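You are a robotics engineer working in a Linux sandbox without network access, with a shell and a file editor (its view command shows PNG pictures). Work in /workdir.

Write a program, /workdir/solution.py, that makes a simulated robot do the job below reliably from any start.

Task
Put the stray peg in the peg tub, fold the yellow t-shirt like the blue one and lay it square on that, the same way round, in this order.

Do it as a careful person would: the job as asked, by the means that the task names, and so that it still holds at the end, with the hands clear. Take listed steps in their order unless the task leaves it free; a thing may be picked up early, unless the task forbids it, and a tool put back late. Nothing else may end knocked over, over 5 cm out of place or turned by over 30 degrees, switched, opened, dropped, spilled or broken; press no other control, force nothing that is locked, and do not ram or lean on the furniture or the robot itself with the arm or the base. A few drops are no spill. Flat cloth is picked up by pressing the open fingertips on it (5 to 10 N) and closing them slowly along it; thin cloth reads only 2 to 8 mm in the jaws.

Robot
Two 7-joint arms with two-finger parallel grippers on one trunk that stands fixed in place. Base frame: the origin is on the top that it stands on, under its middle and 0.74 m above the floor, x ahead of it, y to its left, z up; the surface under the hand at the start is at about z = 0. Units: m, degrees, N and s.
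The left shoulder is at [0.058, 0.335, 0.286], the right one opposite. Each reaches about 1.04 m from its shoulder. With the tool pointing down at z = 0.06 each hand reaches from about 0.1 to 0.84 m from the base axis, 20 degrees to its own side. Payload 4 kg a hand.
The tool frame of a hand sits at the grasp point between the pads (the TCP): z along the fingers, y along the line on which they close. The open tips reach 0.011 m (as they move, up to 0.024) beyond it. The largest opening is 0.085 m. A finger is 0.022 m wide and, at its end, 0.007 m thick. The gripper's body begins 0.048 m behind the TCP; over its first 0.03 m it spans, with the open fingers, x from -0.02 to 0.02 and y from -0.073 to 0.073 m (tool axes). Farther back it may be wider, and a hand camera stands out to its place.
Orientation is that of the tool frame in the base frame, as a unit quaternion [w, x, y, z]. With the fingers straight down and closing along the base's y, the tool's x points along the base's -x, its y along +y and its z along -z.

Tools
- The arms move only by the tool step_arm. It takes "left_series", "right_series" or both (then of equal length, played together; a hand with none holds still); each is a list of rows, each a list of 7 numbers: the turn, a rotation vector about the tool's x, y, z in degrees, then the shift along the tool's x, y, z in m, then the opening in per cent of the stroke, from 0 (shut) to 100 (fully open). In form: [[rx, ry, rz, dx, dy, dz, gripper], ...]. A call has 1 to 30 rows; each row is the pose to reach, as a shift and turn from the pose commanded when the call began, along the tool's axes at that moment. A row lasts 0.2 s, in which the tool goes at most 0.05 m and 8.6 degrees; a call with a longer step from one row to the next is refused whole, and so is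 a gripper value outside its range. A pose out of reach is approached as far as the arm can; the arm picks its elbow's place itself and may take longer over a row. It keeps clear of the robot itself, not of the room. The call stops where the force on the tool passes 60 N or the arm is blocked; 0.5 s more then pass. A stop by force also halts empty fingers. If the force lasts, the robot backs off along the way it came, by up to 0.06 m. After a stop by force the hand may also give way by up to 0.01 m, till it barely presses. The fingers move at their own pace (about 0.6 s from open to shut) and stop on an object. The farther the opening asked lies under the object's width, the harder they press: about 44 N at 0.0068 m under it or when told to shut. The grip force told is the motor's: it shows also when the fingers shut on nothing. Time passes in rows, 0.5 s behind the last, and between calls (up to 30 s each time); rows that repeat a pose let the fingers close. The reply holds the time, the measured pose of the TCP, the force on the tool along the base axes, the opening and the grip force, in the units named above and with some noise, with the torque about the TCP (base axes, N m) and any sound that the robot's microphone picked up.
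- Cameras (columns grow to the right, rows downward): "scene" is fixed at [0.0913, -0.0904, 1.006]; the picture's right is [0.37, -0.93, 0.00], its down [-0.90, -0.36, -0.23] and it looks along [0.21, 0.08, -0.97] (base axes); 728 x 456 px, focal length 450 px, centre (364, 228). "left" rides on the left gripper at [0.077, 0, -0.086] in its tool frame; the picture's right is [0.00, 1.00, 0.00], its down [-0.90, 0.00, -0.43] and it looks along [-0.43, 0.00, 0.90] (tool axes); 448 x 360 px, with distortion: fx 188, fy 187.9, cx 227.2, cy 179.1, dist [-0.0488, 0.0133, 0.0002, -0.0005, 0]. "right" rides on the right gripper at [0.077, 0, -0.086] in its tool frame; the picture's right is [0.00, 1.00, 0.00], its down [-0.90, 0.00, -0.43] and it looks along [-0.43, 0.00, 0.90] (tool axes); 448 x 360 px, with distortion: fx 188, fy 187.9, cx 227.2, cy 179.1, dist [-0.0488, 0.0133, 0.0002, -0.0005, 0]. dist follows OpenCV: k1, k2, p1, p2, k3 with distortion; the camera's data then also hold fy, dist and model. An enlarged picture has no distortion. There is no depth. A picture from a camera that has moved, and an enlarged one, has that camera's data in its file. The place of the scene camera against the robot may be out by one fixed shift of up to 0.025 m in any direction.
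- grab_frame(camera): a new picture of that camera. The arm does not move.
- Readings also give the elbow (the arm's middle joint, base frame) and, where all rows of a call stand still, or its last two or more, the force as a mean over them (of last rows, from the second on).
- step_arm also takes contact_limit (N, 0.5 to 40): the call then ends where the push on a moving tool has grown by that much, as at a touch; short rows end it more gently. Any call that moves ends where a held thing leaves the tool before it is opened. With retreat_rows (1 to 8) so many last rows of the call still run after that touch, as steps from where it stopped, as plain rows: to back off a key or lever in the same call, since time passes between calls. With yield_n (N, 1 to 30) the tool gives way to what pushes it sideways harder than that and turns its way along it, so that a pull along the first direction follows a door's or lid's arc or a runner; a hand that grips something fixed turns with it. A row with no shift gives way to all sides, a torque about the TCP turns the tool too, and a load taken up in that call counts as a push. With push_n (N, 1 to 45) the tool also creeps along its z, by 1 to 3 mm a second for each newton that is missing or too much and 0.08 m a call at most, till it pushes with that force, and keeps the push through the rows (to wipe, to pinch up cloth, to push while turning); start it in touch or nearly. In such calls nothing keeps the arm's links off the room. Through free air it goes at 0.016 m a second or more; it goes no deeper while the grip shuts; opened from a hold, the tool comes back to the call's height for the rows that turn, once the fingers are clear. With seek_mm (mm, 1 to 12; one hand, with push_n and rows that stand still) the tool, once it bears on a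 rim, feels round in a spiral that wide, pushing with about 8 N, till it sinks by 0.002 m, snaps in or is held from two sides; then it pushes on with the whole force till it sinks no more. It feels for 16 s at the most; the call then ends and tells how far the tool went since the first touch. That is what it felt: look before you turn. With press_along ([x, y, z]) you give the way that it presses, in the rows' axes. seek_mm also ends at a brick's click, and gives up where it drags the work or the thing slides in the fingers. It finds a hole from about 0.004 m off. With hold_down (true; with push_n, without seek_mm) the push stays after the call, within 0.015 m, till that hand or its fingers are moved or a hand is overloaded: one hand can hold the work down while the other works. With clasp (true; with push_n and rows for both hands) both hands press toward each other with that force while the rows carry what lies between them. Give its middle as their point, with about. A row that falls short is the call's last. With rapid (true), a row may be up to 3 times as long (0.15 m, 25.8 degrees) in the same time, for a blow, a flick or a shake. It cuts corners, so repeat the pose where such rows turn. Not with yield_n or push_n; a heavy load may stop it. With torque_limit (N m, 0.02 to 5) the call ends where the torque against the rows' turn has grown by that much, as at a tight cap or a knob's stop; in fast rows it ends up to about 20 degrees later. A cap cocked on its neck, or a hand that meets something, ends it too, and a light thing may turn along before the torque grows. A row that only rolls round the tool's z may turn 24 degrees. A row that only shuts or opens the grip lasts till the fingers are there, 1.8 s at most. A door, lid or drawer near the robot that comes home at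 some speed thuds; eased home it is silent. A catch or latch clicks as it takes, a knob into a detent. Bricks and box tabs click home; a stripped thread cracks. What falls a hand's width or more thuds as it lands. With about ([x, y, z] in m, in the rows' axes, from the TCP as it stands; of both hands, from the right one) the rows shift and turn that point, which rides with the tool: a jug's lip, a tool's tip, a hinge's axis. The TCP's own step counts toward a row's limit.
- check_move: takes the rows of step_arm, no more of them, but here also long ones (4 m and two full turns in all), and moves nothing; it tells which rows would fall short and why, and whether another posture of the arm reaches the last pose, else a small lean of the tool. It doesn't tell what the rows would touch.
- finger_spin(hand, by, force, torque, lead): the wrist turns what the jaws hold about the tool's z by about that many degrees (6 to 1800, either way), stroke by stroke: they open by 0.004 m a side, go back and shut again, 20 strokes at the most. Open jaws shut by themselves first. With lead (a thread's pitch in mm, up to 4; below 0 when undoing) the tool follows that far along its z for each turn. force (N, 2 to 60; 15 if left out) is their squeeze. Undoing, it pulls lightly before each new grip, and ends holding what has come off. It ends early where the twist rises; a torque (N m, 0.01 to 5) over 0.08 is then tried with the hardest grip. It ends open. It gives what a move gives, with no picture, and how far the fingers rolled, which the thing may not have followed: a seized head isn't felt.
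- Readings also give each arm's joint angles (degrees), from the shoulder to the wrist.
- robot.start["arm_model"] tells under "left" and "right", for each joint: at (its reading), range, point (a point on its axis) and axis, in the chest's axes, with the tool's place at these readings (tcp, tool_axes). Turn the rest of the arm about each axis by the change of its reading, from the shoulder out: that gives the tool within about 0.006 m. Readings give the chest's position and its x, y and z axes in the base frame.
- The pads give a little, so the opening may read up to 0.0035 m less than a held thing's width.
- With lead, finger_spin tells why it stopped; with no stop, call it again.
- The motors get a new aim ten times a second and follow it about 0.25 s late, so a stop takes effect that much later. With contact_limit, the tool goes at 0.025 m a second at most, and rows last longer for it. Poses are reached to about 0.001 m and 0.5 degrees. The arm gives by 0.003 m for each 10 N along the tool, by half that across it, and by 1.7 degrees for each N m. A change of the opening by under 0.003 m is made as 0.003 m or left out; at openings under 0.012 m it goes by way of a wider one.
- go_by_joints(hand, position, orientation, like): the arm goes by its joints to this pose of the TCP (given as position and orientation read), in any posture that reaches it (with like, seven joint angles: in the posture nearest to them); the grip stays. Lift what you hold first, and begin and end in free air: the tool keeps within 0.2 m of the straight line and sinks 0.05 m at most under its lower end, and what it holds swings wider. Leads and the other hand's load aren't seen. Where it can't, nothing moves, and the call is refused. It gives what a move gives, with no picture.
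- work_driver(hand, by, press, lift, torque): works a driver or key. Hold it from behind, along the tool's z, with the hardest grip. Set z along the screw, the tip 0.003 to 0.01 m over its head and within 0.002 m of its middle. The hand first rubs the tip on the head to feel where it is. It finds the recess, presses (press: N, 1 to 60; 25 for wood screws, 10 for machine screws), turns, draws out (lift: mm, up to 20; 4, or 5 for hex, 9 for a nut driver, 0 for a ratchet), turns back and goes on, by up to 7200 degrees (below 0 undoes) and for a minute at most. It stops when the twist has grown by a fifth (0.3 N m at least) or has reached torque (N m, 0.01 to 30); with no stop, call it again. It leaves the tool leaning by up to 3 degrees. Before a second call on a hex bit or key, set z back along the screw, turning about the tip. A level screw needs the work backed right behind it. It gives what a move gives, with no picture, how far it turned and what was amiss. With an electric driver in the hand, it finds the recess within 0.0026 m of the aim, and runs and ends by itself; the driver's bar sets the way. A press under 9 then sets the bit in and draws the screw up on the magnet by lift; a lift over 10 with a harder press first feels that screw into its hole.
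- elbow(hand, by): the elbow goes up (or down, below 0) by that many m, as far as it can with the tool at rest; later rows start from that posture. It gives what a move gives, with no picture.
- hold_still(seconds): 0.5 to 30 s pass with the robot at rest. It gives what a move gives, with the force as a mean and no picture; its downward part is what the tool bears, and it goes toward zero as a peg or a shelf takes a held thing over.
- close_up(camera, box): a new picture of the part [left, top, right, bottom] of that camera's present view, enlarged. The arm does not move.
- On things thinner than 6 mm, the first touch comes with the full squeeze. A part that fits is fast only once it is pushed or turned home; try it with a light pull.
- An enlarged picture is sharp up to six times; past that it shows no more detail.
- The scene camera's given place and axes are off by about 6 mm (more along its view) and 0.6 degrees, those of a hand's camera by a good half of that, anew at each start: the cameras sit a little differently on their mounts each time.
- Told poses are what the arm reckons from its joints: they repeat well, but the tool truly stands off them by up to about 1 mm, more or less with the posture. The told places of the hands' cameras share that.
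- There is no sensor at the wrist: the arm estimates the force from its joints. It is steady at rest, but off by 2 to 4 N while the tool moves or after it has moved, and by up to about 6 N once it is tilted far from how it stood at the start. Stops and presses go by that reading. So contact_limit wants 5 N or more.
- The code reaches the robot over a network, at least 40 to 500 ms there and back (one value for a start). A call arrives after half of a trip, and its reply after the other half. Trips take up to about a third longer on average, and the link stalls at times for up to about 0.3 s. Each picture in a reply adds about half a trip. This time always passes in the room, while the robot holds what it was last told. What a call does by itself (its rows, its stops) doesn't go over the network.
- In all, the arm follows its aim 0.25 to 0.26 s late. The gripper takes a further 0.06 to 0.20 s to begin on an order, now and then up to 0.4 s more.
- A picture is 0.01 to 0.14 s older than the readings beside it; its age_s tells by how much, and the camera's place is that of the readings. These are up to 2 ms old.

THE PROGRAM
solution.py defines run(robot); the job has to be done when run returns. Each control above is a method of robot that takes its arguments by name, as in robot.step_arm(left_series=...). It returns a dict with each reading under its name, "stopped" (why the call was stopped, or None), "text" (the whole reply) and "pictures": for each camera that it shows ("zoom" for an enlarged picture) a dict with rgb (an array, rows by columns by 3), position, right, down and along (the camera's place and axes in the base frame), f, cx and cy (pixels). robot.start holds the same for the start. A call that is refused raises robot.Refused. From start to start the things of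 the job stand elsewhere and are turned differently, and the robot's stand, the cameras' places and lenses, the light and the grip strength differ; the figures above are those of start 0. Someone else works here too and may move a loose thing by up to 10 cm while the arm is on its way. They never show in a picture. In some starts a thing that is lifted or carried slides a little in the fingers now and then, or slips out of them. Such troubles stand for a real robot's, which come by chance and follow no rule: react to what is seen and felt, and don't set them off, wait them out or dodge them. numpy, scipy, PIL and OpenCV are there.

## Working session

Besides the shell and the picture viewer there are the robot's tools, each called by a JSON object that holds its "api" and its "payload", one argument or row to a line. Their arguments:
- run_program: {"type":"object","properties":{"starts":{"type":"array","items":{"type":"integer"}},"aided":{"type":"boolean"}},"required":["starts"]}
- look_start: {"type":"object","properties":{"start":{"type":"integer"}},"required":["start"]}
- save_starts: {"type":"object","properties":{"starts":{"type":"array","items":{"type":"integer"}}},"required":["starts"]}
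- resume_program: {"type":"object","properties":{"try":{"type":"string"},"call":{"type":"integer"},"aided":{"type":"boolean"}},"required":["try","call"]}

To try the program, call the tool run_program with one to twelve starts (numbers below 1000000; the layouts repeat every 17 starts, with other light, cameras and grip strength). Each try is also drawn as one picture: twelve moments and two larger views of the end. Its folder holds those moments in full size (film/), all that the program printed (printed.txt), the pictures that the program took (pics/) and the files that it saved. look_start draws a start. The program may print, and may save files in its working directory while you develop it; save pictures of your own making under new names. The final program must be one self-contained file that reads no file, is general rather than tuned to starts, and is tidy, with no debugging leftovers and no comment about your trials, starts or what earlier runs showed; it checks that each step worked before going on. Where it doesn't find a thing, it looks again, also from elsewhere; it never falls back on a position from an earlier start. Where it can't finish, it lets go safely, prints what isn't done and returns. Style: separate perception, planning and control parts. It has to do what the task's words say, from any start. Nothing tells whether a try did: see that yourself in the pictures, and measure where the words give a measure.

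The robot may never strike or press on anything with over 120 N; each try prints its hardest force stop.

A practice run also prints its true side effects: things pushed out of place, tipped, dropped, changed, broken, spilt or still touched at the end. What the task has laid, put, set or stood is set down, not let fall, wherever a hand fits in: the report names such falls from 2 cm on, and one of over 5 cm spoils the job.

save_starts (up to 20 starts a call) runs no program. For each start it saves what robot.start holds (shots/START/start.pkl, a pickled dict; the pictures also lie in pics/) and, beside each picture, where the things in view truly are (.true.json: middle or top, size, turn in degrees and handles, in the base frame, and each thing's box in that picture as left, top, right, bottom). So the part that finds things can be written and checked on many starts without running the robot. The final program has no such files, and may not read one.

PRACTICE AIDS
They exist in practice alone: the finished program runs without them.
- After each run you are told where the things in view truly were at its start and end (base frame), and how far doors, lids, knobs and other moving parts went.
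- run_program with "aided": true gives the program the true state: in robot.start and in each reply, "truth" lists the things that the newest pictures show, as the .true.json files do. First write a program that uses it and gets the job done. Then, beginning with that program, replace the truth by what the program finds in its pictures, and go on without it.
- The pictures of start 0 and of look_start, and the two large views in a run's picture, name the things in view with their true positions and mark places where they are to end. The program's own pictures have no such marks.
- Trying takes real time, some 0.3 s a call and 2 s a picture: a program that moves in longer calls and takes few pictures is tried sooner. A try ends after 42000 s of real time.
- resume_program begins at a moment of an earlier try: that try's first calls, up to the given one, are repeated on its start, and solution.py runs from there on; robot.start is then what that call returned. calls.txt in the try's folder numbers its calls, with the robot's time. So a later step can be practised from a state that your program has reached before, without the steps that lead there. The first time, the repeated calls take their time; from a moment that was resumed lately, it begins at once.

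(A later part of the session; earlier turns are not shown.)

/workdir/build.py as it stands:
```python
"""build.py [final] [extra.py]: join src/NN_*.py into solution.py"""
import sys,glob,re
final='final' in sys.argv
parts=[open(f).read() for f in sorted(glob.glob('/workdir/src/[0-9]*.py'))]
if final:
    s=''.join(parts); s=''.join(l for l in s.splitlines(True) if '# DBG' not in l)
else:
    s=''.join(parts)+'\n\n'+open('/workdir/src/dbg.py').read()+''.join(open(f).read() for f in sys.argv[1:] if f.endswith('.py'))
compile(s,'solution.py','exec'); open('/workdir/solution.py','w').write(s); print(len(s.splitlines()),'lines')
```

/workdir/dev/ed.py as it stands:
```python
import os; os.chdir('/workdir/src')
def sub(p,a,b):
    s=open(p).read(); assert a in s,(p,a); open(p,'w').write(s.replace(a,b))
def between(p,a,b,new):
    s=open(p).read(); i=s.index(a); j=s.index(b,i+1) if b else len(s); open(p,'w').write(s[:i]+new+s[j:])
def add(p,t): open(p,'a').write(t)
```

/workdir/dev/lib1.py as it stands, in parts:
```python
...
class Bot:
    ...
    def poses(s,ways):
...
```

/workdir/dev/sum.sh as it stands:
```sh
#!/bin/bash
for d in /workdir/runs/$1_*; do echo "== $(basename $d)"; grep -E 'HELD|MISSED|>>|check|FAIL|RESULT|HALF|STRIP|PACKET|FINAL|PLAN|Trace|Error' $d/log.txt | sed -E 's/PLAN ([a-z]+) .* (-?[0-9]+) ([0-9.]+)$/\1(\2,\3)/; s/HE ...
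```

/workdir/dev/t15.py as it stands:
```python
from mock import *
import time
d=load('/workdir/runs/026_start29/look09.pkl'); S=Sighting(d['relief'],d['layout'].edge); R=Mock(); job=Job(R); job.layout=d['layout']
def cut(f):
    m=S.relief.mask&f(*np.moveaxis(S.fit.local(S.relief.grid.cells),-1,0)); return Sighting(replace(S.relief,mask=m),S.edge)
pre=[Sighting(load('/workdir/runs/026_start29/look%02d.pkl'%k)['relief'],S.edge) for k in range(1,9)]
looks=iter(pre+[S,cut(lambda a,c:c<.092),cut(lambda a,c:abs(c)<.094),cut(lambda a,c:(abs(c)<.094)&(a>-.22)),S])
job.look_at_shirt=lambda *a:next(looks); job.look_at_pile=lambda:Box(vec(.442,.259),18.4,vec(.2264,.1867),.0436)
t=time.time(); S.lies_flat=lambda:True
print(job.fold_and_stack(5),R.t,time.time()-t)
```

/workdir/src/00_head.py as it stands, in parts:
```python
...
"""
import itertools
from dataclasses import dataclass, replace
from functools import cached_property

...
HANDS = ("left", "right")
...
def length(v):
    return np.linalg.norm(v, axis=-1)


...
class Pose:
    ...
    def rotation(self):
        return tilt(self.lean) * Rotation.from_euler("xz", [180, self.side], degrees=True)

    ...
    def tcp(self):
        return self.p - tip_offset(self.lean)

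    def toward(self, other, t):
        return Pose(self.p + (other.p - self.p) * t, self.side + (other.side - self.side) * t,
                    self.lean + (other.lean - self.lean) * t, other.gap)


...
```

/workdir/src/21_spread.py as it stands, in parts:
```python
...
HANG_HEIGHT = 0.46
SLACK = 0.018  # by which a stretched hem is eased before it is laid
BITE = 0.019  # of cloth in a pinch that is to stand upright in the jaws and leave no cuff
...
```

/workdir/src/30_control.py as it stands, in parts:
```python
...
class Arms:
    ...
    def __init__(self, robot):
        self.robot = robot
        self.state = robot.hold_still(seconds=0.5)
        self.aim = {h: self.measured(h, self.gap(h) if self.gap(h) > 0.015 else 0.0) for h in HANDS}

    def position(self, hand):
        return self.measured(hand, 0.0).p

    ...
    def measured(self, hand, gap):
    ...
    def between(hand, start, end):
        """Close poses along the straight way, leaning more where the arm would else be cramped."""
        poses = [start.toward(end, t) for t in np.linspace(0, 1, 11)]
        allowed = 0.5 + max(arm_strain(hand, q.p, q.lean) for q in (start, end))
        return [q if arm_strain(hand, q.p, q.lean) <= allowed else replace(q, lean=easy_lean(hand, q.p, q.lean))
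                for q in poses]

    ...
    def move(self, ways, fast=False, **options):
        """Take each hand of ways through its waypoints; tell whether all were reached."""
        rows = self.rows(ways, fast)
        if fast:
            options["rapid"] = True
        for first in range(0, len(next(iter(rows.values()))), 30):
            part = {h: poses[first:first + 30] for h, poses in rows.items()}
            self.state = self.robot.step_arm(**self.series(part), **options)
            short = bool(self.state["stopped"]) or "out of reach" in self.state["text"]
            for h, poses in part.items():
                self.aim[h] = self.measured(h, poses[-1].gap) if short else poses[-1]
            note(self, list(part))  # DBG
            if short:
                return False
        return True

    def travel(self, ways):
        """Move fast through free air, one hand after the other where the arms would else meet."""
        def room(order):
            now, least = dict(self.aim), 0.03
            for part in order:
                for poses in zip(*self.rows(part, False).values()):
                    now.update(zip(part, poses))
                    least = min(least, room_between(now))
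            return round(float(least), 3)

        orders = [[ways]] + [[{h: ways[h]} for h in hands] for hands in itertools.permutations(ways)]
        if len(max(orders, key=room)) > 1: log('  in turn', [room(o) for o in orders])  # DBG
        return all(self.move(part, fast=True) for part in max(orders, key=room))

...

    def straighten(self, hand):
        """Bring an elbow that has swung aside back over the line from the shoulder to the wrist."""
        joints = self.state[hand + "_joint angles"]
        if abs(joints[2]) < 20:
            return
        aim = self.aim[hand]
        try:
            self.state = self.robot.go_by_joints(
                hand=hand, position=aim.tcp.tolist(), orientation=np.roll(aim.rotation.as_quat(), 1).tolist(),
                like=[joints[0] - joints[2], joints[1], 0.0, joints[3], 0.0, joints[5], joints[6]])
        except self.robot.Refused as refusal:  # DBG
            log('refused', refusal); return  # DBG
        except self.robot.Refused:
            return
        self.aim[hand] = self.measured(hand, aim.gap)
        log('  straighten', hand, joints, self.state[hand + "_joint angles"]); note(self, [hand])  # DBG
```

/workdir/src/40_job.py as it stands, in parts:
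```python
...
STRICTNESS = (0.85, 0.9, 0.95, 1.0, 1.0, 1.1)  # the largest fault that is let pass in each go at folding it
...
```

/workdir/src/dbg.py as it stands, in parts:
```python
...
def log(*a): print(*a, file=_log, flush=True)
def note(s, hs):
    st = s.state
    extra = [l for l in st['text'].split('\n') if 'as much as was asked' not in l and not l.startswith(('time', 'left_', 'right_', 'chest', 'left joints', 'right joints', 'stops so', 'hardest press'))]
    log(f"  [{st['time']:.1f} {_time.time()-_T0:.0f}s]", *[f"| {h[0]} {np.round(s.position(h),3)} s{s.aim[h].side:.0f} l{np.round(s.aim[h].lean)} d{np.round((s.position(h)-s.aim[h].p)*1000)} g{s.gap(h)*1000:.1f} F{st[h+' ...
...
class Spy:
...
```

```bash
cd /workdir/dev && cat > /tmp/p.py <<'EOF'
from ed import *
f='30_control.py'
sub(f,'''else 0.0) for h in HANDS}
''','''else 0.0) for h in HANDS}
        self.unsure = set()  # hands whose aim is only known from a reading
''')
sub(f,'''                self.aim[h] = self.measured(h, poses[-1].gap) if short else poses[-1]
''','''                self.aim[h] = self.aim_at_stop(h, poses) if short else poses[-1]
''')
sub(f,'''    def travel(self, ways):''','''    def aim_at_stop(self, hand, poses):
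        """What a hand aims at after it was stopped on its way through these poses."""
        if "on the row's line" not in self.state["text"]:
            self.unsure.add(hand)
            return self.measured(hand, poses[-1].gap)
        way = [a.toward(b, t) for a, b in zip([self.aim[hand]] + poses, poses) for t in np.linspace(0, 1, 31)]
        place = self.position(hand)
        return min(way, key=lambda q: length(q.p - place))

    def travel(self, ways):''')
between(f,"    def straighten(","",'''    def straighten(self, hand):
        """Give an arm its aim anew if that is unsure, or if its elbow has swung aside."""
        joints, aim = self.state[hand + "_joint angles"], self.aim[hand]
        if abs(joints[2]) < 20 and hand not in self.unsure:
            return
        with suppress(self.robot.Refused):
            self.state = self.robot.go_by_joints(
                hand=hand, position=aim.tcp.tolist(), orientation=np.roll(aim.rotation.as_quat(), 1).tolist(),
                like=[joints[0] - joints[2], joints[1], 0.0, joints[3], 0.0, joints[5], joints[6]])
            self.unsure.discard(hand)
            if self.state["stopped"]:
                self.aim[hand] = self.aim_at_stop(hand, [aim])
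        log('  straighten', hand, joints, self.state[hand + "_joint angles"]); note(self, [hand])  # DBG
''')
sub('00_head.py',"import itertools\n","import itertools\nfrom contextlib import suppress\n")
sub('21_spread.py',"SLACK = 0.018","SLACK = 0.02")
EOF
PYTHONPATH=. python3 /tmp/p.py; python3 t15.py 2>&1 | tail -2 | cut -c1-200; cat > s6.py <<'EOF'
MOST_HOLDS=12; STRICTNESS=(1.3,)
_run=run
def run(robot):
    try: _run(Spy(robot))
    except Exception:
        import traceback; log(traceback.format_exc())
    log('TRUTH',_TRUTH.get('yellow t-shirt'),_TRUTH.get('folded blue t-shirt'))
    log('done')
def print(*a,**k):
    import builtins
    builtins.print(*a,**k) if k else log('RESULT',*a)
EOF
cd ..; python3 build.py dev/s6.py
```

```text
PLAN move {'left': ([0.341, 0.048], 69, [-6.0, -12.0]), 'right': ([0.285, -0.1], 69, [0.0, -6.0])} [] 0 1.3
True 159.69999999999996 32.62839078903198
2159 lines
```

{"api": "run_program", "payload": {
  "starts": [70,71,72,73,74,75,76,77,78,79,80,81],
  "aided": true
}}

```text
start 70: the program ran to its end; ended at 240 s after 147 calls; force stops 0; side effects: none; picture: runs/043_start70/film.png
truly, at the start (base frame, m): stray peg middle [0.154, -0.113, 0.005], turned -50.0 degrees; peg tub top [0.451, -0.191, 0.004], turned 109.0 degrees; yellow t-shirt middle [0.387, 0.17, 0.022], its own corners (two of the hem, then the upper outer ends) [[0.439, 0.171, 0.005], [0.419, 0.164, 0.002], [0.356, 0.231, 0.001], [0.461, 0.083, 0.001]], the middle of its top edge [0.334, 0.132, 0.002], 22% lying open; peg tub middle [0.451, -0.191, 0.02], turned 109.0 degrees; folded blue t-shirt middle [0.283, 0.395, 0.031], turned 105.0 degrees; folded green t-shirt middle [0.281, 0.397, 0.01], turned 102.0 degrees
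truly, at the end (base frame, m): stray peg middle [0.446, -0.18, 0.009], turned -71.0 degrees; peg tub top [0.451, -0.191, 0.004], turned 109.0 degrees; yellow t-shirt middle [0.269, 0.392, 0.055], its own corners (two of the hem, then the upper outer ends) [[0.258, 0.318, 0.05], [0.194, 0.405, 0.044], [0.241, 0.345, 0.052], [0.225, 0.365, 0.042]], the middle of its top edge [0.159, 0.312, 0.038], 35% lying open

start 71: the program ran to its end; ended at 450 s after 252 calls; force stops 0; side effects: none; picture: runs/043_start71/film.png
truly, at the start (base frame, m): stray peg middle [0.191, -0.005, 0.005], turned -140.0 degrees; peg tub top [0.424, -0.143, 0.004], turned 62.0 degrees; yellow t-shirt middle [0.331, 0.186, 0.022], its own corners (two of the hem, then the upper outer ends) [[0.381, 0.199, 0.005], [0.364, 0.188, 0.002], [0.286, 0.238, 0.001], [0.425, 0.119, 0.001]], the middle of its top edge [0.289, 0.136, 0.002], 23% lying open; peg tub middle [0.424, -0.143, 0.02], turned 62.0 degrees; folded blue t-shirt middle [0.363, 0.488, 0.031], turned 84.0 degrees; folded green t-shirt middle [0.366, 0.501, 0.01], turned 82.0 degrees
truly, at the end (base frame, m): stray peg middle [0.425, -0.143, 0.009], turned -118.0 degrees; peg tub top [0.424, -0.143, 0.004], turned 62.0 degrees; yellow t-shirt middle [0.235, 0.15, 0.007], its own corners (two of the hem, then the upper outer ends) [[0.422, -0.02, 0.006], [0.427, 0.267, 0.002], [0.184, 0.38, 0.001], [0.148, -0.086, 0.012]], the middle of its top edge [0.144, 0.16, 0.013], 68% lying open

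start 72: the program ran to its end; ended at 398 s after 217 calls; force stops 0; side effects: none; picture: runs/043_start72/film.png
truly, at the start (base frame, m): stray peg middle [0.272, -0.082, 0.005], turned 164.0 degrees; peg tub top [0.491, -0.127, 0.004], turned 92.0 degrees; yellow t-shirt middle [0.312, 0.137, 0.022], its own corners (two of the hem, then the upper outer ends) [[0.364, 0.137, 0.005], [0.344, 0.131, 0.002], [0.283, 0.199, 0.001], [0.385, 0.048, 0.001]], the middle of its top edge [0.258, 0.1, 0.002], 23% lying open; peg tub middle [0.491, -0.127, 0.02], turned 92.0 degrees; folded blue t-shirt middle [0.266, 0.519, 0.031], turned 69.0 degrees; folded green t-shirt middle [0.272, 0.522, 0.01], turned 66.0 degrees
truly, at the end (base frame, m): stray peg middle [0.492, -0.13, 0.009], turned 93.0 degrees; peg tub top [0.491, -0.127, 0.004], turned 92.0 degrees; yellow t-shirt middle [0.28, 0.164, 0.008], its own corners (two of the hem, then the upper outer ends) [[0.471, 0.289, 0.002], [0.446, 0.087, 0.003], [0.197, 0.004, 0.001], [0.203, 0.368, 0.014]], the middle of its top edge [0.142, 0.12, 0.018], 73% lying open

start 73: the program ran to its end; ended at 282 s after 157 calls; force stops 0; side effects: none; picture: runs/043_start73/film.png
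truly, at the start (base frame, m): stray peg middle [0.254, -0.136, 0.005], turned -48.0 degrees; peg tub top [0.477, -0.192, 0.004], turned 79.0 degrees; yellow t-shirt middle [0.481, 0.109, 0.022], its own corners (two of the hem, then the upper outer ends) [[0.532, 0.1, 0.005], [0.512, 0.097, 0.002], [0.462, 0.174, 0.001], [0.54, 0.009, 0.001]], the middle of its top edge [0.422, 0.08, 0.002], 23% lying open; peg tub middle [0.477, -0.192, 0.02], turned 79.0 degrees; folded blue t-shirt middle [0.443, 0.5, 0.031], turned 72.0 degrees; folded green t-shirt middle [0.448, 0.506, 0.01], turned 69.0 degrees
truly, at the end (base frame, m): stray peg middle [0.477, -0.187, 0.009], turned -101.0 degrees; peg tub top [0.477, -0.192, 0.004], turned 79.0 degrees; yellow t-shirt middle [0.46, 0.503, 0.057], its own corners (two of the hem, then the upper outer ends) [[0.394, 0.483, 0.061], [0.415, 0.572, 0.049], [0.403, 0.527, 0.066], [0.397, 0.514, 0.058]], the middle of its top edge [0.343, 0.548, 0.043], 31% lying open

start 74: the program ran to its end; ended at 390 s after 208 calls; force stops 0; side effects: none; picture: runs/043_start74/film.png
truly, at the start (base frame, m): stray peg middle [0.223, -0.012, 0.005], turned 88.0 degrees; peg tub top [0.451, -0.142, 0.004], turned 42.0 degrees; yellow t-shirt middle [0.434, 0.157, 0.022], its own corners (two of the hem, then the upper outer ends) [[0.48, 0.182, 0.005], [0.465, 0.167, 0.002], [0.379, 0.197, 0.001], [0.541, 0.114, 0.001]], the middle of its top edge [0.405, 0.098, 0.002], 23% lying open; peg tub middle [0.451, -0.142, 0.02], turned 42.0 degrees; folded blue t-shirt middle [0.37, 0.526, 0.031], turned 102.0 degrees; folded green t-shirt middle [0.368, 0.528, 0.01], turned 100.0 degrees
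truly, at the end (base frame, m): stray peg middle [0.448, -0.142, 0.009], turned 41.0 degrees; peg tub top [0.451, -0.142, 0.004], turned 42.0 degrees; yellow t-shirt middle [0.413, 0.137, 0.004], its own corners (two of the hem, then the upper outer ends) [[0.231, -0.052, 0.011], [0.154, 0.244, 0.005], [0.476, 0.377, 0.011], [0.544, -0.046, 0.021]], the middle of its top edge [0.61, 0.181, 0.003], 93% lying open

start 75: the program ran to its end; ended at 248 s after 136 calls; force stops 0; side effects: none; picture: runs/043_start75/film.png
truly, at the start (base frame, m): stray peg middle [0.114, -0.088, 0.005], turned -159.0 degrees; peg tub top [0.327, -0.102, 0.004], turned 55.0 degrees; yellow t-shirt middle [0.331, 0.202, 0.022], its own corners (two of the hem, then the upper outer ends) [[0.382, 0.216, 0.005], [0.364, 0.204, 0.002], [0.286, 0.253, 0.001], [0.427, 0.137, 0.001]], the middle of its top edge [0.29, 0.151, 0.002], 23% lying open; peg tub middle [0.327, -0.102, 0.02], turned 55.0 degrees; folded blue t-shirt middle [0.312, 0.512, 0.031], turned 87.0 degrees; folded green t-shirt middle [0.314, 0.523, 0.01], turned 84.0 degrees
truly, at the end (base frame, m): stray peg middle [0.331, -0.1, 0.009], turned -125.0 degrees; peg tub top [0.327, -0.102, 0.004], turned 55.0 degrees; yellow t-shirt middle [0.432, 0.194, 0.009], its own corners (two of the hem, then the upper outer ends) [[0.497, 0.141, 0.028], [0.515, 0.225, -0.014], [0.45, 0.23, 0.016], [0.494, 0.14, 0.009]], the middle of its top edge [0.494, 0.184, -0.072], 26% lying open

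start 76: the program ran to its end; ended at 302 s after 158 calls; force stops 0; side effects: none; picture: runs/043_start76/film.png
truly, at the start (base frame, m): stray peg middle [0.335, -0.024, 0.005], turned 78.0 degrees; peg tub top [0.469, -0.197, 0.004], turned 91.0 degrees; yellow t-shirt middle [0.465, 0.144, 0.022], its own corners (two of the hem, then the upper outer ends) [[0.512, 0.167, 0.005], [0.497, 0.153, 0.002], [0.412, 0.186, 0.001], [0.57, 0.097, 0.001]], the middle of its top edge [0.434, 0.087, 0.002], 23% lying open; folded blue t-shirt middle [0.4, 0.362, 0.031], turned 84.0 degrees; peg tub middle [0.469, -0.197, 0.02], turned 91.0 degrees; folded green t-shirt middle [0.402, 0.376, 0.01], turned 81.0 degrees
truly, at the end (base frame, m): stray peg middle [0.469, -0.201, 0.009], turned 90.0 degrees; peg tub top [0.469, -0.197, 0.004], turned 91.0 degrees; yellow t-shirt middle [0.408, 0.363, 0.053], its own corners (two of the hem, then the upper outer ends) [[0.339, 0.308, 0.051], [0.361, 0.426, 0.051], [0.344, 0.378, 0.056], [0.343, 0.354, 0.043]], the middle of its top edge [0.279, 0.372, 0.033], 33% lying open

start 77: the program ran to its end; ended at 324 s after 176 calls; force stops 0; side effects: none; picture: runs/043_start77/film.png
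truly, at the start (base frame, m): stray peg middle [0.228, -0.028, 0.005], turned 23.0 degrees; peg tub top [0.472, -0.08, 0.004], turned 55.0 degrees; yellow t-shirt middle [0.365, 0.178, 0.022], its own corners (two of the hem, then the upper outer ends) [[0.417, 0.178, 0.005], [0.397, 0.172, 0.002], [0.336, 0.24, 0.001], [0.438, 0.089, 0.001]], the middle of its top edge [0.311, 0.141, 0.002], 23% lying open; peg tub middle [0.472, -0.08, 0.02], turned 55.0 degrees; folded blue t-shirt middle [0.31, 0.526, 0.031], turned 75.0 degrees; folded green t-shirt middle [0.314, 0.534, 0.01], turned 72.0 degrees
truly, at the end (base frame, m): stray peg middle [0.472, -0.082, 0.009], turned 55.0 degrees; peg tub top [0.472, -0.08, 0.004], turned 55.0 degrees; yellow t-shirt middle [0.349, 0.211, 0.009], its own corners (two of the hem, then the upper outer ends) [[0.151, 0.251, 0.024], [0.163, 0.299, 0.01], [0.468, 0.183, 0.017], [0.442, 0.159, 0.009]], the middle of its top edge [0.543, 0.177, 0.002], 55% lying open

start 78: the program ran to its end; ended at 477 s after 272 calls; force stops 0; side effects: none; picture: runs/043_start78/film.png
truly, at the start (base frame, m): stray peg middle [0.327, -0.015, 0.005], turned 157.0 degrees; peg tub top [0.473, -0.218, 0.004], turned 59.0 degrees; yellow t-shirt middle [0.465, 0.177, 0.022], its own corners (two of the hem, then the upper outer ends) [[0.515, 0.192, 0.005], [0.498, 0.18, 0.002], [0.419, 0.227, 0.001], [0.562, 0.114, 0.001]], the middle of its top edge [0.425, 0.125, 0.002], 23% lying open; peg tub middle [0.473, -0.218, 0.02], turned 59.0 degrees; folded blue t-shirt middle [0.316, 0.416, 0.031], turned 84.0 degrees; folded green t-shirt middle [0.318, 0.43, 0.01], turned 81.0 degrees
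truly, at the end (base frame, m): stray peg middle [0.473, -0.216, 0.009], turned -121.0 degrees; peg tub top [0.473, -0.218, 0.004], turned 59.0 degrees; yellow t-shirt middle [0.33, 0.418, 0.057], its own corners (two of the hem, then the upper outer ends) [[0.257, 0.373, 0.048], [0.271, 0.458, 0.045], [0.313, 0.499, 0.056], [0.253, 0.412, 0.045]], the middle of its top edge [0.206, 0.444, 0.043], 31% lying open

start 79: the program ran to its end; ended at 515 s after 263 calls; force stops 0; side effects: none; picture: runs/043_start79/film.png
truly, at the start (base frame, m): stray peg middle [0.104, -0.005, 0.005], turned -100.0 degrees; peg tub top [0.346, -0.098, 0.004], turned -102.0 degrees; yellow t-shirt middle [0.315, 0.165, 0.022], its own corners (two of the hem, then the upper outer ends) [[0.367, 0.159, 0.005], [0.347, 0.155, 0.002], [0.292, 0.229, 0.001], [0.381, 0.069, 0.001]], the middle of its top edge [0.259, 0.132, 0.002], 23% lying open; peg tub middle [0.346, -0.098, 0.02], turned -102.0 degrees; folded blue t-shirt middle [0.324, 0.46, 0.031], turned 118.0 degrees; folded green t-shirt middle [0.322, 0.471, 0.01], turned 116.0 degrees
truly, at the end (base frame, m): stray peg middle [0.351, -0.093, 0.009], turned -104.0 degrees; peg tub top [0.354, -0.101, 0.004], turned -102.0 degrees; yellow t-shirt middle [0.339, 0.464, 0.055], its own corners (two of the hem, then the upper outer ends) [[0.358, 0.361, 0.035], [0.232, 0.502, 0.053], [0.268, 0.452, 0.042], [0.303, 0.419, 0.047]], the middle of its top edge [0.235, 0.38, 0.038], 34% lying open

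start 80: the program ran to its end; ended at 420 s after 227 calls; force stops 0; side effects: none; picture: runs/043_start80/film.png
truly, at the start (base frame, m): stray peg middle [0.337, -0.089, 0.005], turned 159.0 degrees; peg tub top [0.538, -0.273, 0.004], turned 118.0 degrees; yellow t-shirt middle [0.424, 0.049, 0.022], its own corners (two of the hem, then the upper outer ends) [[0.476, 0.047, 0.005], [0.456, 0.041, 0.002], [0.395, 0.111, 0.001], [0.496, -0.042, 0.001]], the middle of its top edge [0.37, 0.012, 0.002], 23% lying open; peg tub middle [0.538, -0.273, 0.02], turned 118.0 degrees; folded blue t-shirt middle [0.44, 0.26, 0.031], turned 108.0 degrees; folded green t-shirt middle [0.438, 0.264, 0.01], turned 105.0 degrees
truly, at the end (base frame, m): stray peg middle [0.537, -0.273, 0.009], turned 118.0 degrees; peg tub top [0.538, -0.273, 0.004], turned 118.0 degrees; yellow t-shirt middle [0.451, 0.266, 0.057], its own corners (two of the hem, then the upper outer ends) [[0.378, 0.158, 0.052], [0.348, 0.302, 0.045], [0.39, 0.262, 0.064], [0.412, 0.252, 0.054]], the middle of its top edge [0.35, 0.223, 0.043], 29% lying open

start 81: the program ran to its end; ended at 340 s after 174 calls; force stops 0; side effects: none; picture: runs/043_start81/film.png
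truly, at the start (base frame, m): stray peg middle [0.368, -0.135, 0.005], turned 58.0 degrees; peg tub top [0.406, -0.301, 0.004], turned 75.0 degrees; yellow t-shirt middle [0.422, 0.146, 0.022], its own corners (two of the hem, then the upper outer ends) [[0.47, 0.167, 0.005], [0.455, 0.153, 0.002], [0.371, 0.191, 0.001], [0.526, 0.095, 0.001]], the middle of its top edge [0.389, 0.09, 0.002], 23% lying open; peg tub middle [0.406, -0.301, 0.02], turned 75.0 degrees; folded blue t-shirt middle [0.316, 0.39, 0.031], turned 76.0 degrees
truly, at the end (base frame, m): stray peg middle [0.403, -0.303, 0.009], turned 75.0 degrees; peg tub top [0.406, -0.301, 0.004], turned 75.0 degrees; yellow t-shirt middle [0.324, 0.389, 0.054], its own corners (two of the hem, then the upper outer ends) [[0.234, 0.355, 0.046], [0.258, 0.443, 0.05], [0.261, 0.397, 0.055], [0.274, 0.34, 0.06]], the middle of its top edge [0.205, 0.418, 0.044], 31% lying open
```

```bash
cd /workdir/dev; ./sum.sh 043
```

```text
== 043_start70
corners(-57,0.25) 0.402 corners(-11,0.77) 0.484 hem(-24,0.1) 0.344 move(0,0.0) HALF wider 12 shift -3.0 -1.1 [ 0.097 -0.153] move(0,0.0) STRIP [-0.431 -0.001] 96/-99 99/-100 101/-98 98/-98 97/-98 96/-98 95/-95 92/-95 wid=0.3 sid=0.2 hem=0.1 move(0,1.45) PACKET -2.5 [-0.231 -0.007] 91/-100 98/-101 100/-100 102/-101 102/-102 len=0.3 wid=0.4 sid=0.2 squ=0.2 move(0,1.87) FINAL [-0.131  0.123] 103/-98 103/-99 106/-106 105/-108 105/-107 len=0.8 wid=0.7 sid=0.3 squ=0.3 edg=0.6 tur=0.1 col=0.1 smo=0.5 blue 0.0 RESULT Done: the peg is in the tub and the yellow t-shirt lies folded on the blue one. 
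== 043_start71
corners(-55,0.37) 0.339 corners(5,0.61) 0.460 corners(38,0.41) 0.517 hem(2,0.0)     >> ['stopped in row 4 (left hand): the held thing left the tool; the commanded pose is now the measured one'] [[-20.1, 8.5, -24.4, 69.9, 3.5, 102.3, 86.4], [12.5, 26. 0.380 corners(50,0.05) 0.401 corners(-11,1.05) 0.522 corners(-27,0.51) 0.488 hem(-4,0.02) 0.522 corners(65,0.15) MISSED ['left'] 0.323 corners(-55,0.47) 0.514 corners(-68,0.35) 0.458 corners(-55,1.7) 0.522 RESULT Not done: fold the yellow t-shirt and lay it on the blue one (the yellow shirt could not be spread flat). 
== 043_start72
corners(-55,0.3) 0.164 corners(88,0.5) 0.386 corners(51,0.14) 0.474 hem(4,0.0) 0.335 sleeves(12,0.0) 0.458 hem(-2,0.0) 0.354 sleeves(14,0.0) 0.469 hem(-1,0.0)     >> ['stopped in row 4 (right hand): the held thing left the tool; the commanded pose is now the measured one'] [[-25.9, 9.2, -32.1, 69.9, 4.9, 102.3, 85.8], [13.6, 24 0.384 corners(63,0.13) 0.370 corners(-59,0.58) 0.350 corners(70,0.28) 0.407 corners(51,0.06) 0.313 RESULT Not done: fold the yellow t-shirt and lay it on the blue one (the yellow shirt could not be spread flat). 
== 043_start73
corners(-48,0.04) 0.521 corners(76,0.49) 0.346 sleeves(52,0.4) 0.495 hem(2,0.0) 0.347 move(0,0.12) HALF wider -1 shift -1.0 -1.0 [ 0.088 -0.152] move(0,0.07) STRIP [-0.434  0.008] 99/-100 100/-101 98/-98 97/-95 95/-95 94/-94 93/-92 91/-92 wid=0.2 sid=0.3 hem=0.1 move(0,1.52) PACKET -2.6 [-0.23   0.002] 96/-100 102/-102 101/-98 100/-95 96/-97 len=0.1 wid=0.3 sid=0.3 squ=0.2 move(0,1.5) FINAL [-0.12   0.119] 101/-91 98/-92 106/-98 108/-100 98/-95 len=0.2 wid=0.4 sid=0.5 squ=0.2 edg=0.6 tur=0.0 col=0.0 smo=0.6 blue 0.0 RESULT Done: the peg is in the tub and the yellow t-shirt lies folded on the blue one. 
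== 043_start74
corners(-70,0.34) 0.336 corners(18,0.09) 0.489 corners(36,0.14) 0.471 hem(0,0.0) 0.336 corners(73,0.23) 0.371 corners(43,0.12) 0.367 hem(-82,0.36) 0.252 corners(69,0.18) 0.429 corners(-21,0.1) 0.312 corners(39,0.13) 0.494 corners(25,0.12) 0.517 hem(-8,0.0) 0.354 RESULT Not done: fold the yellow t-shirt and lay it on the blue one (the yellow shirt could not be spread flat). 
== 043_start75
corners(-72,0.53) 0.414 corners(57,0.26) 0.482 corners(37,0.63) 0.494 hem(0,0.06) 0.347 move(0,1.78) HALF wider 8 shift -1.0 -1.2 [ 0.095 -0.152] move(0,0.18) STRIP [-0.42  -0.036] -87/-106 118/-105 110/-99 99/-102 99/-101 97/-96 95/-94 90/-92 wid=0.4 sid=1.3 hem=0.2 move(0,2.31) PACKET -0.3 [-0.216 -0.025] 80/-107 112/-108 103/-103 103/-104 101/-102 len=1.5 wid=0.7 sid=0.6 squ=0.1 RESULT Not done: fold the yellow t-shirt and lay it on the blue one (the yellow shirt does not lie neatly on the pile). 
== 043_start76
corners(-67,0.2) 0.328 corners(24,0.07) 0.506 corners(41,0.5) 0.483 hem(9,0.0) 0.356 move(0,0.07) HALF wider 7 shift -2.0 1.3 [ 0.094 -0.153] move(0,0.0) STRIP [-0.435 -0.01 ] 102/-102 100/-102 100/-99 99/-97 97/-98 97/-97 97/-94 89/-92 wid=0.3 sid=0.3 hem=0.2 move(0,1.26) PACKET 0.2 [-0.24  -0.012] 101/-100 99/-101 100/-99 98/-99 97/-101 len=0.1 wid=0.3 sid=0.2 squ=0.2 move(0,0.43) FINAL [-0.128  0.117] 99/-96 103/-96 111/-98 114/-100 109/-101 len=0.5 wid=0.6 sid=0.4 squ=0.3 edg=0.7 tur=0.1 col=0.0 smo=0.5 blue 0.0 RESULT Done: the peg is in the tub and the yellow t-shirt lies folded on the blue one. 
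== 043_start77
corners(-39,0.15) 0.329 corners(17,0.22)     >> ['stopped in row 6 (left hand): the held thing left the tool; the commanded pose is now the measured one'] [[112.3, -18.2, 98.9, 71.5, 18.4, 104.7, 71.4], [49.3, 1 0.504 corners(77,0.28) 0.516 hem(2,0.0) 0.340 sleeves(18,0.0) 0.445 hem(-3,0.0) 0.356 move(0,0.98)     >> ['left hand out of reach, approached as far as the arm can: row 1 (row 1: the arm would meet the other arm; short by 0.027 m and 1.0 degrees)'] [[-30.3, 34.2, -75.     >> ['left hand out of reach, approached as far as the arm can: row 1 (row 1: the arm would meet the other arm; short by 0.027 m and 1.0 degrees)'] [[-30.3, 34.2, -75.     >> ['left hand out of reach, approached as far as the arm can: row 1 (row 1: the arm would meet the other arm; short by 0.106 m and 4.0 degrees)'] [[-31.1, 33.2, -75. HALF wider 9 shift -3.0 -0.8 [ 0.102 -0.153] move(0,0.25) STRIP [-0.437 -0.002] 96/-104 100/-102 98/-97 98/-97 97/-97 96/-95 97/-89 96/-91 wid=0.3 sid=0.4 hem=0.1 move(0,2.61)     >> ['stopped in row 3 (left hand): the held thing left the tool; the commanded pose is now the measured one'] [[-7.2, 25.0, -2.1, 134.6, -4.5, 45.3, -6.2], [69.6, 43. RESULT Not done: fold the yellow t-shirt and lay it on the blue one (the yellow shirt does not lie neatly on the pile). 
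== 043_start78
corners(-58,0.16) 0.326 corners(10,0.21) 0.492 corners(25,0.23) 0.517 hem(-7,0.0) 0.350 corners(-50,0.05) 0.436 hem(-11,0.0) 0.433 hem(-19,0.0) 0.399 sleeves(-100,1.49) 0.436 hem(-4,0.0) 0.340 sleeves(-12,0.0) 0.432 hem(-8,0.0) 0.354   check: right hand would fall short: row 9, 10 (row 9: the arm would meet the robot's body; short by 0.004 m and 32.0 degrees; another posture of the arm reaches the las move(0,0.1) HALF wider 7 shift -3.0 -1.0 [ 0.092 -0.152] move(0,0.0) STRIP [-0.438  0.007] 94/-103 95/-101 100/-98 99/-96 99/-95 96/-97 91/-97 86/-94 wid=0.3 sid=0.3 hem=0.2 move(0,1.45) PACKET -3.0 [-0.224  0.005] 96/-101 99/-101 101/-101 100/-98 99/-98 len=0.0 wid=0.4 sid=0.2 squ=0.2 move(0,0.37) FINAL [-0.125  0.117] 103/-95 104/-96 108/-99 106/-102 95/-100 len=0.6 wid=0.4 sid=0.4 squ=0.2 edg=0.5 tur=0.3 col=0.1 smo=0.6 blue 0.0 RESULT Done: the peg is in the tub and the yellow t-shirt lies folded on the blue one. 
== 043_start79
corners(-52,0.35) 0.164 corners(79,0.9) 0.391 corners(-56,0.68) 0.521 corners(87,0.79) MISSED ['left'] 0.394 corners(-5,0.0) 0.299 sleeves(-4,0.0) 0.451 turn(4,0.0)     >> ['stopped in row 4 (right hand): the held thing left the tool; the commanded pose is now the measured one'] [[-26.9, 9.2, -31.0, 69.8, 4.6, 102.3, 87.0], [10.9, 24 0.403 corners(66,0.15) 0.405 corners(-36,0.89) 0.363 corners(-46,1.74) 0.413 corners(42,0.37) 0.328 move(0,0.51) HALF wider 8 shift 6.0 3.0 [ 0.104 -0.153]   check: right hand would fall short: row 9, 10 (row 9: the arm would meet the robot's body; short by 0.002 m and 13.0 degrees; another posture of the arm reaches the las move(0,0.08) STRIP [-0.445 -0.036] 89/76 101/-104 97/-103 95/-94 100/-99 100/-100 100/-99 97/-98 wid=0.3 sid=0.3 hem=0.0 move(0,2.0) PACKET -0.1 [-0.246 -0.033] 83/73 105/-105 106/-108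 108/-107 105/-107 len=0.6 wid=1.0 sid=0.1 squ=0.1 move(0,2.11)     >> ['right hand out of reach, approached as far as the arm can: row 6 (row 6: joint 4 at its end (1 is at the shoulder); short by 0.013 m and 0.0 degrees)'] [[-48.3,  FINAL [-0.133  0.125] 108/-96 107/-105 108/-111 111/-116 99/-108 len=1.0 wid=0.8 sid=0.7 squ=0.2 edg=0.8 tur=0.3 col=0.8 smo=0.6 blue 0.0 RESULT Done: the peg is in the tub and the yellow t-shirt lies folded on the blue one. 
== 043_start80
corners(-56,0.08) 0.165 corners(-67,0.5) 0.473 hem(-13,0.0) 0.324 sleeves(24,0.17) 0.509 turn(-8,0.0) 0.353 hem(-93,0.93) MISSED ['left', 'right'] 0.323 sleeves(25,1.05) 0.433 hem(-5,0.0) 0.342 move(0,0.0) HALF wider 16 shift -7.0 1.1 [ 0.106 -0.153] move(0,0.5) STRIP [-0.438  0.005] 98/-93 97/-96 97/-100 97/-97 97/-98 96/-97 96/-94 95/-94 wid=0.2 sid=0.2 hem=0.1 move(0,3.01) PACKET -2.1 [-0.22  -0.003] 103/-93 103/-104 99/-102 95/-97 93/-66 len=0.4 wid=0.3 sid=0.4 squ=0.2 move(0,1.11) FINAL [-0.109  0.112] 92/-98 98/-100 105/-103 111/-104 95/-98 len=0.3 wid=0.5 sid=0.4 squ=0.3 edg=0.5 tur=0.2 col=0.4 smo=0.6 blue 0.0 RESULT Done: the peg is in the tub and the yellow t-shirt lies folded on the blue one. 
== 043_start81
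corners(-64,0.27) 0.330 corners(23,0.28) 0.483 corners(36,0.27) 0.503 hem(-5,0.0) 0.331 hem(2,0.4) 0.339 move(0,0.0) HALF wider 4 shift 0.0 -0.9 [ 0.09  -0.152]   check: left hand would fall short: row 9, 10 (row 9: the arm would meet the robot's body; short by 0.008 m and 42.0 degrees; another posture of the arm reaches the last move(0,0.0) STRIP [-0.433  0.004] 95/-94 94/-94 94/-94 94/-92 93/-92 91/-93 90/-93 89/-93 wid=0.0 sid=0.1 hem=0.1 move(0,1.61) PACKET 1.6 [-0.215 -0.003] 93/-88 96/-94 99/-96 94/-96 93/-95 len=0.6 wid=0.1 sid=0.3 squ=0.2 move(0,0.23) FINAL [-0.123  0.113] 94/-96 96/-96 109/-98 108/-101 104/-97 len=0.4 wid=0.5 sid=0.5 squ=0.2 edg=0.6 tur=0.2 col=0.1 smo=0.5 blue 0.0 RESULT Done: the peg is in the tub and the yellow t-shirt lies folded on the blue one. 
```

```bash
cd /workdir; ls; wc -l src/*; ls dev; ls -d tries/* 2>/dev/null | tail -5; cat build.py
```

```text
build.py
dev
pics
runs
shots
solution.py
src
start0
   180 src/00_head.py
   135 src/10_camera.py
   196 src/11_relief.py
   130 src/12_things.py
   291 src/13_shirt.py
   114 src/20_reach.py
   257 src/21_spread.py
   120 src/22_fold.py
   158 src/30_control.py
    32 src/31_eyes.py
   186 src/40_job.py
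   295 src/41_cloth.py
    52 src/dbg.py
  2146 total
data.pkl
data.py
e1.py
e2.py
e3.py
e4.py
e5.py
e6.py
e7.py
ed.py
env.py
feat.pkl
feat.py
kin.py
layouts.py
lib0.py
lib1.py
log.txt
logs.sh
mkdata.py
mkstate.py
mock.py
pics.py
r1.py
r2.py
r3.py
r4.py
r5.py
s1.py
s2.py
s3.py
s4.py
s5.py
s6.py
see.py
shots.py
show.sh
st1.py
states
sum.sh
t1.py
t10.py
t11.py
t12.py
t13.py
t14.py
t15.py
t16.py
t17.py
t18.py
t19.py
t2.py
t20.py
t21.py
t22.py
t23.py
t24.py
t25.py
t26.py
t27.py
t28.py
t29.py
t3.py
t30.py
t31.py
t32.py
t33.py
t34.py
t35.py
t36.py
t37.py
t38.py
t39.py
t4.py
t40.py
t5.py
t6.py
t7.py
t8.py
t9.py
train.py
tv.py
viz.py
"""build.py [final] [extra.py]: join src/NN_*.py into solution.py"""
import sys,glob,re
final='final' in sys.argv
parts=[open(f).read() for f in sorted(glob.glob('/workdir/src/[0-9]*.py'))]
if final:
    s=''.join(parts); s=''.join(l for l in s.splitlines(True) if '# DBG' not in l)
else:
    s=''.join(parts)+'\n\n'+open('/workdir/src/dbg.py').read()+''.join(open(f).read() for f in sys.argv[1:] if f.endswith('.py'))
compile(s,'solution.py','exec'); open('/workdir/solution.py','w').write(s); print(len(s.splitlines()),'lines')
```

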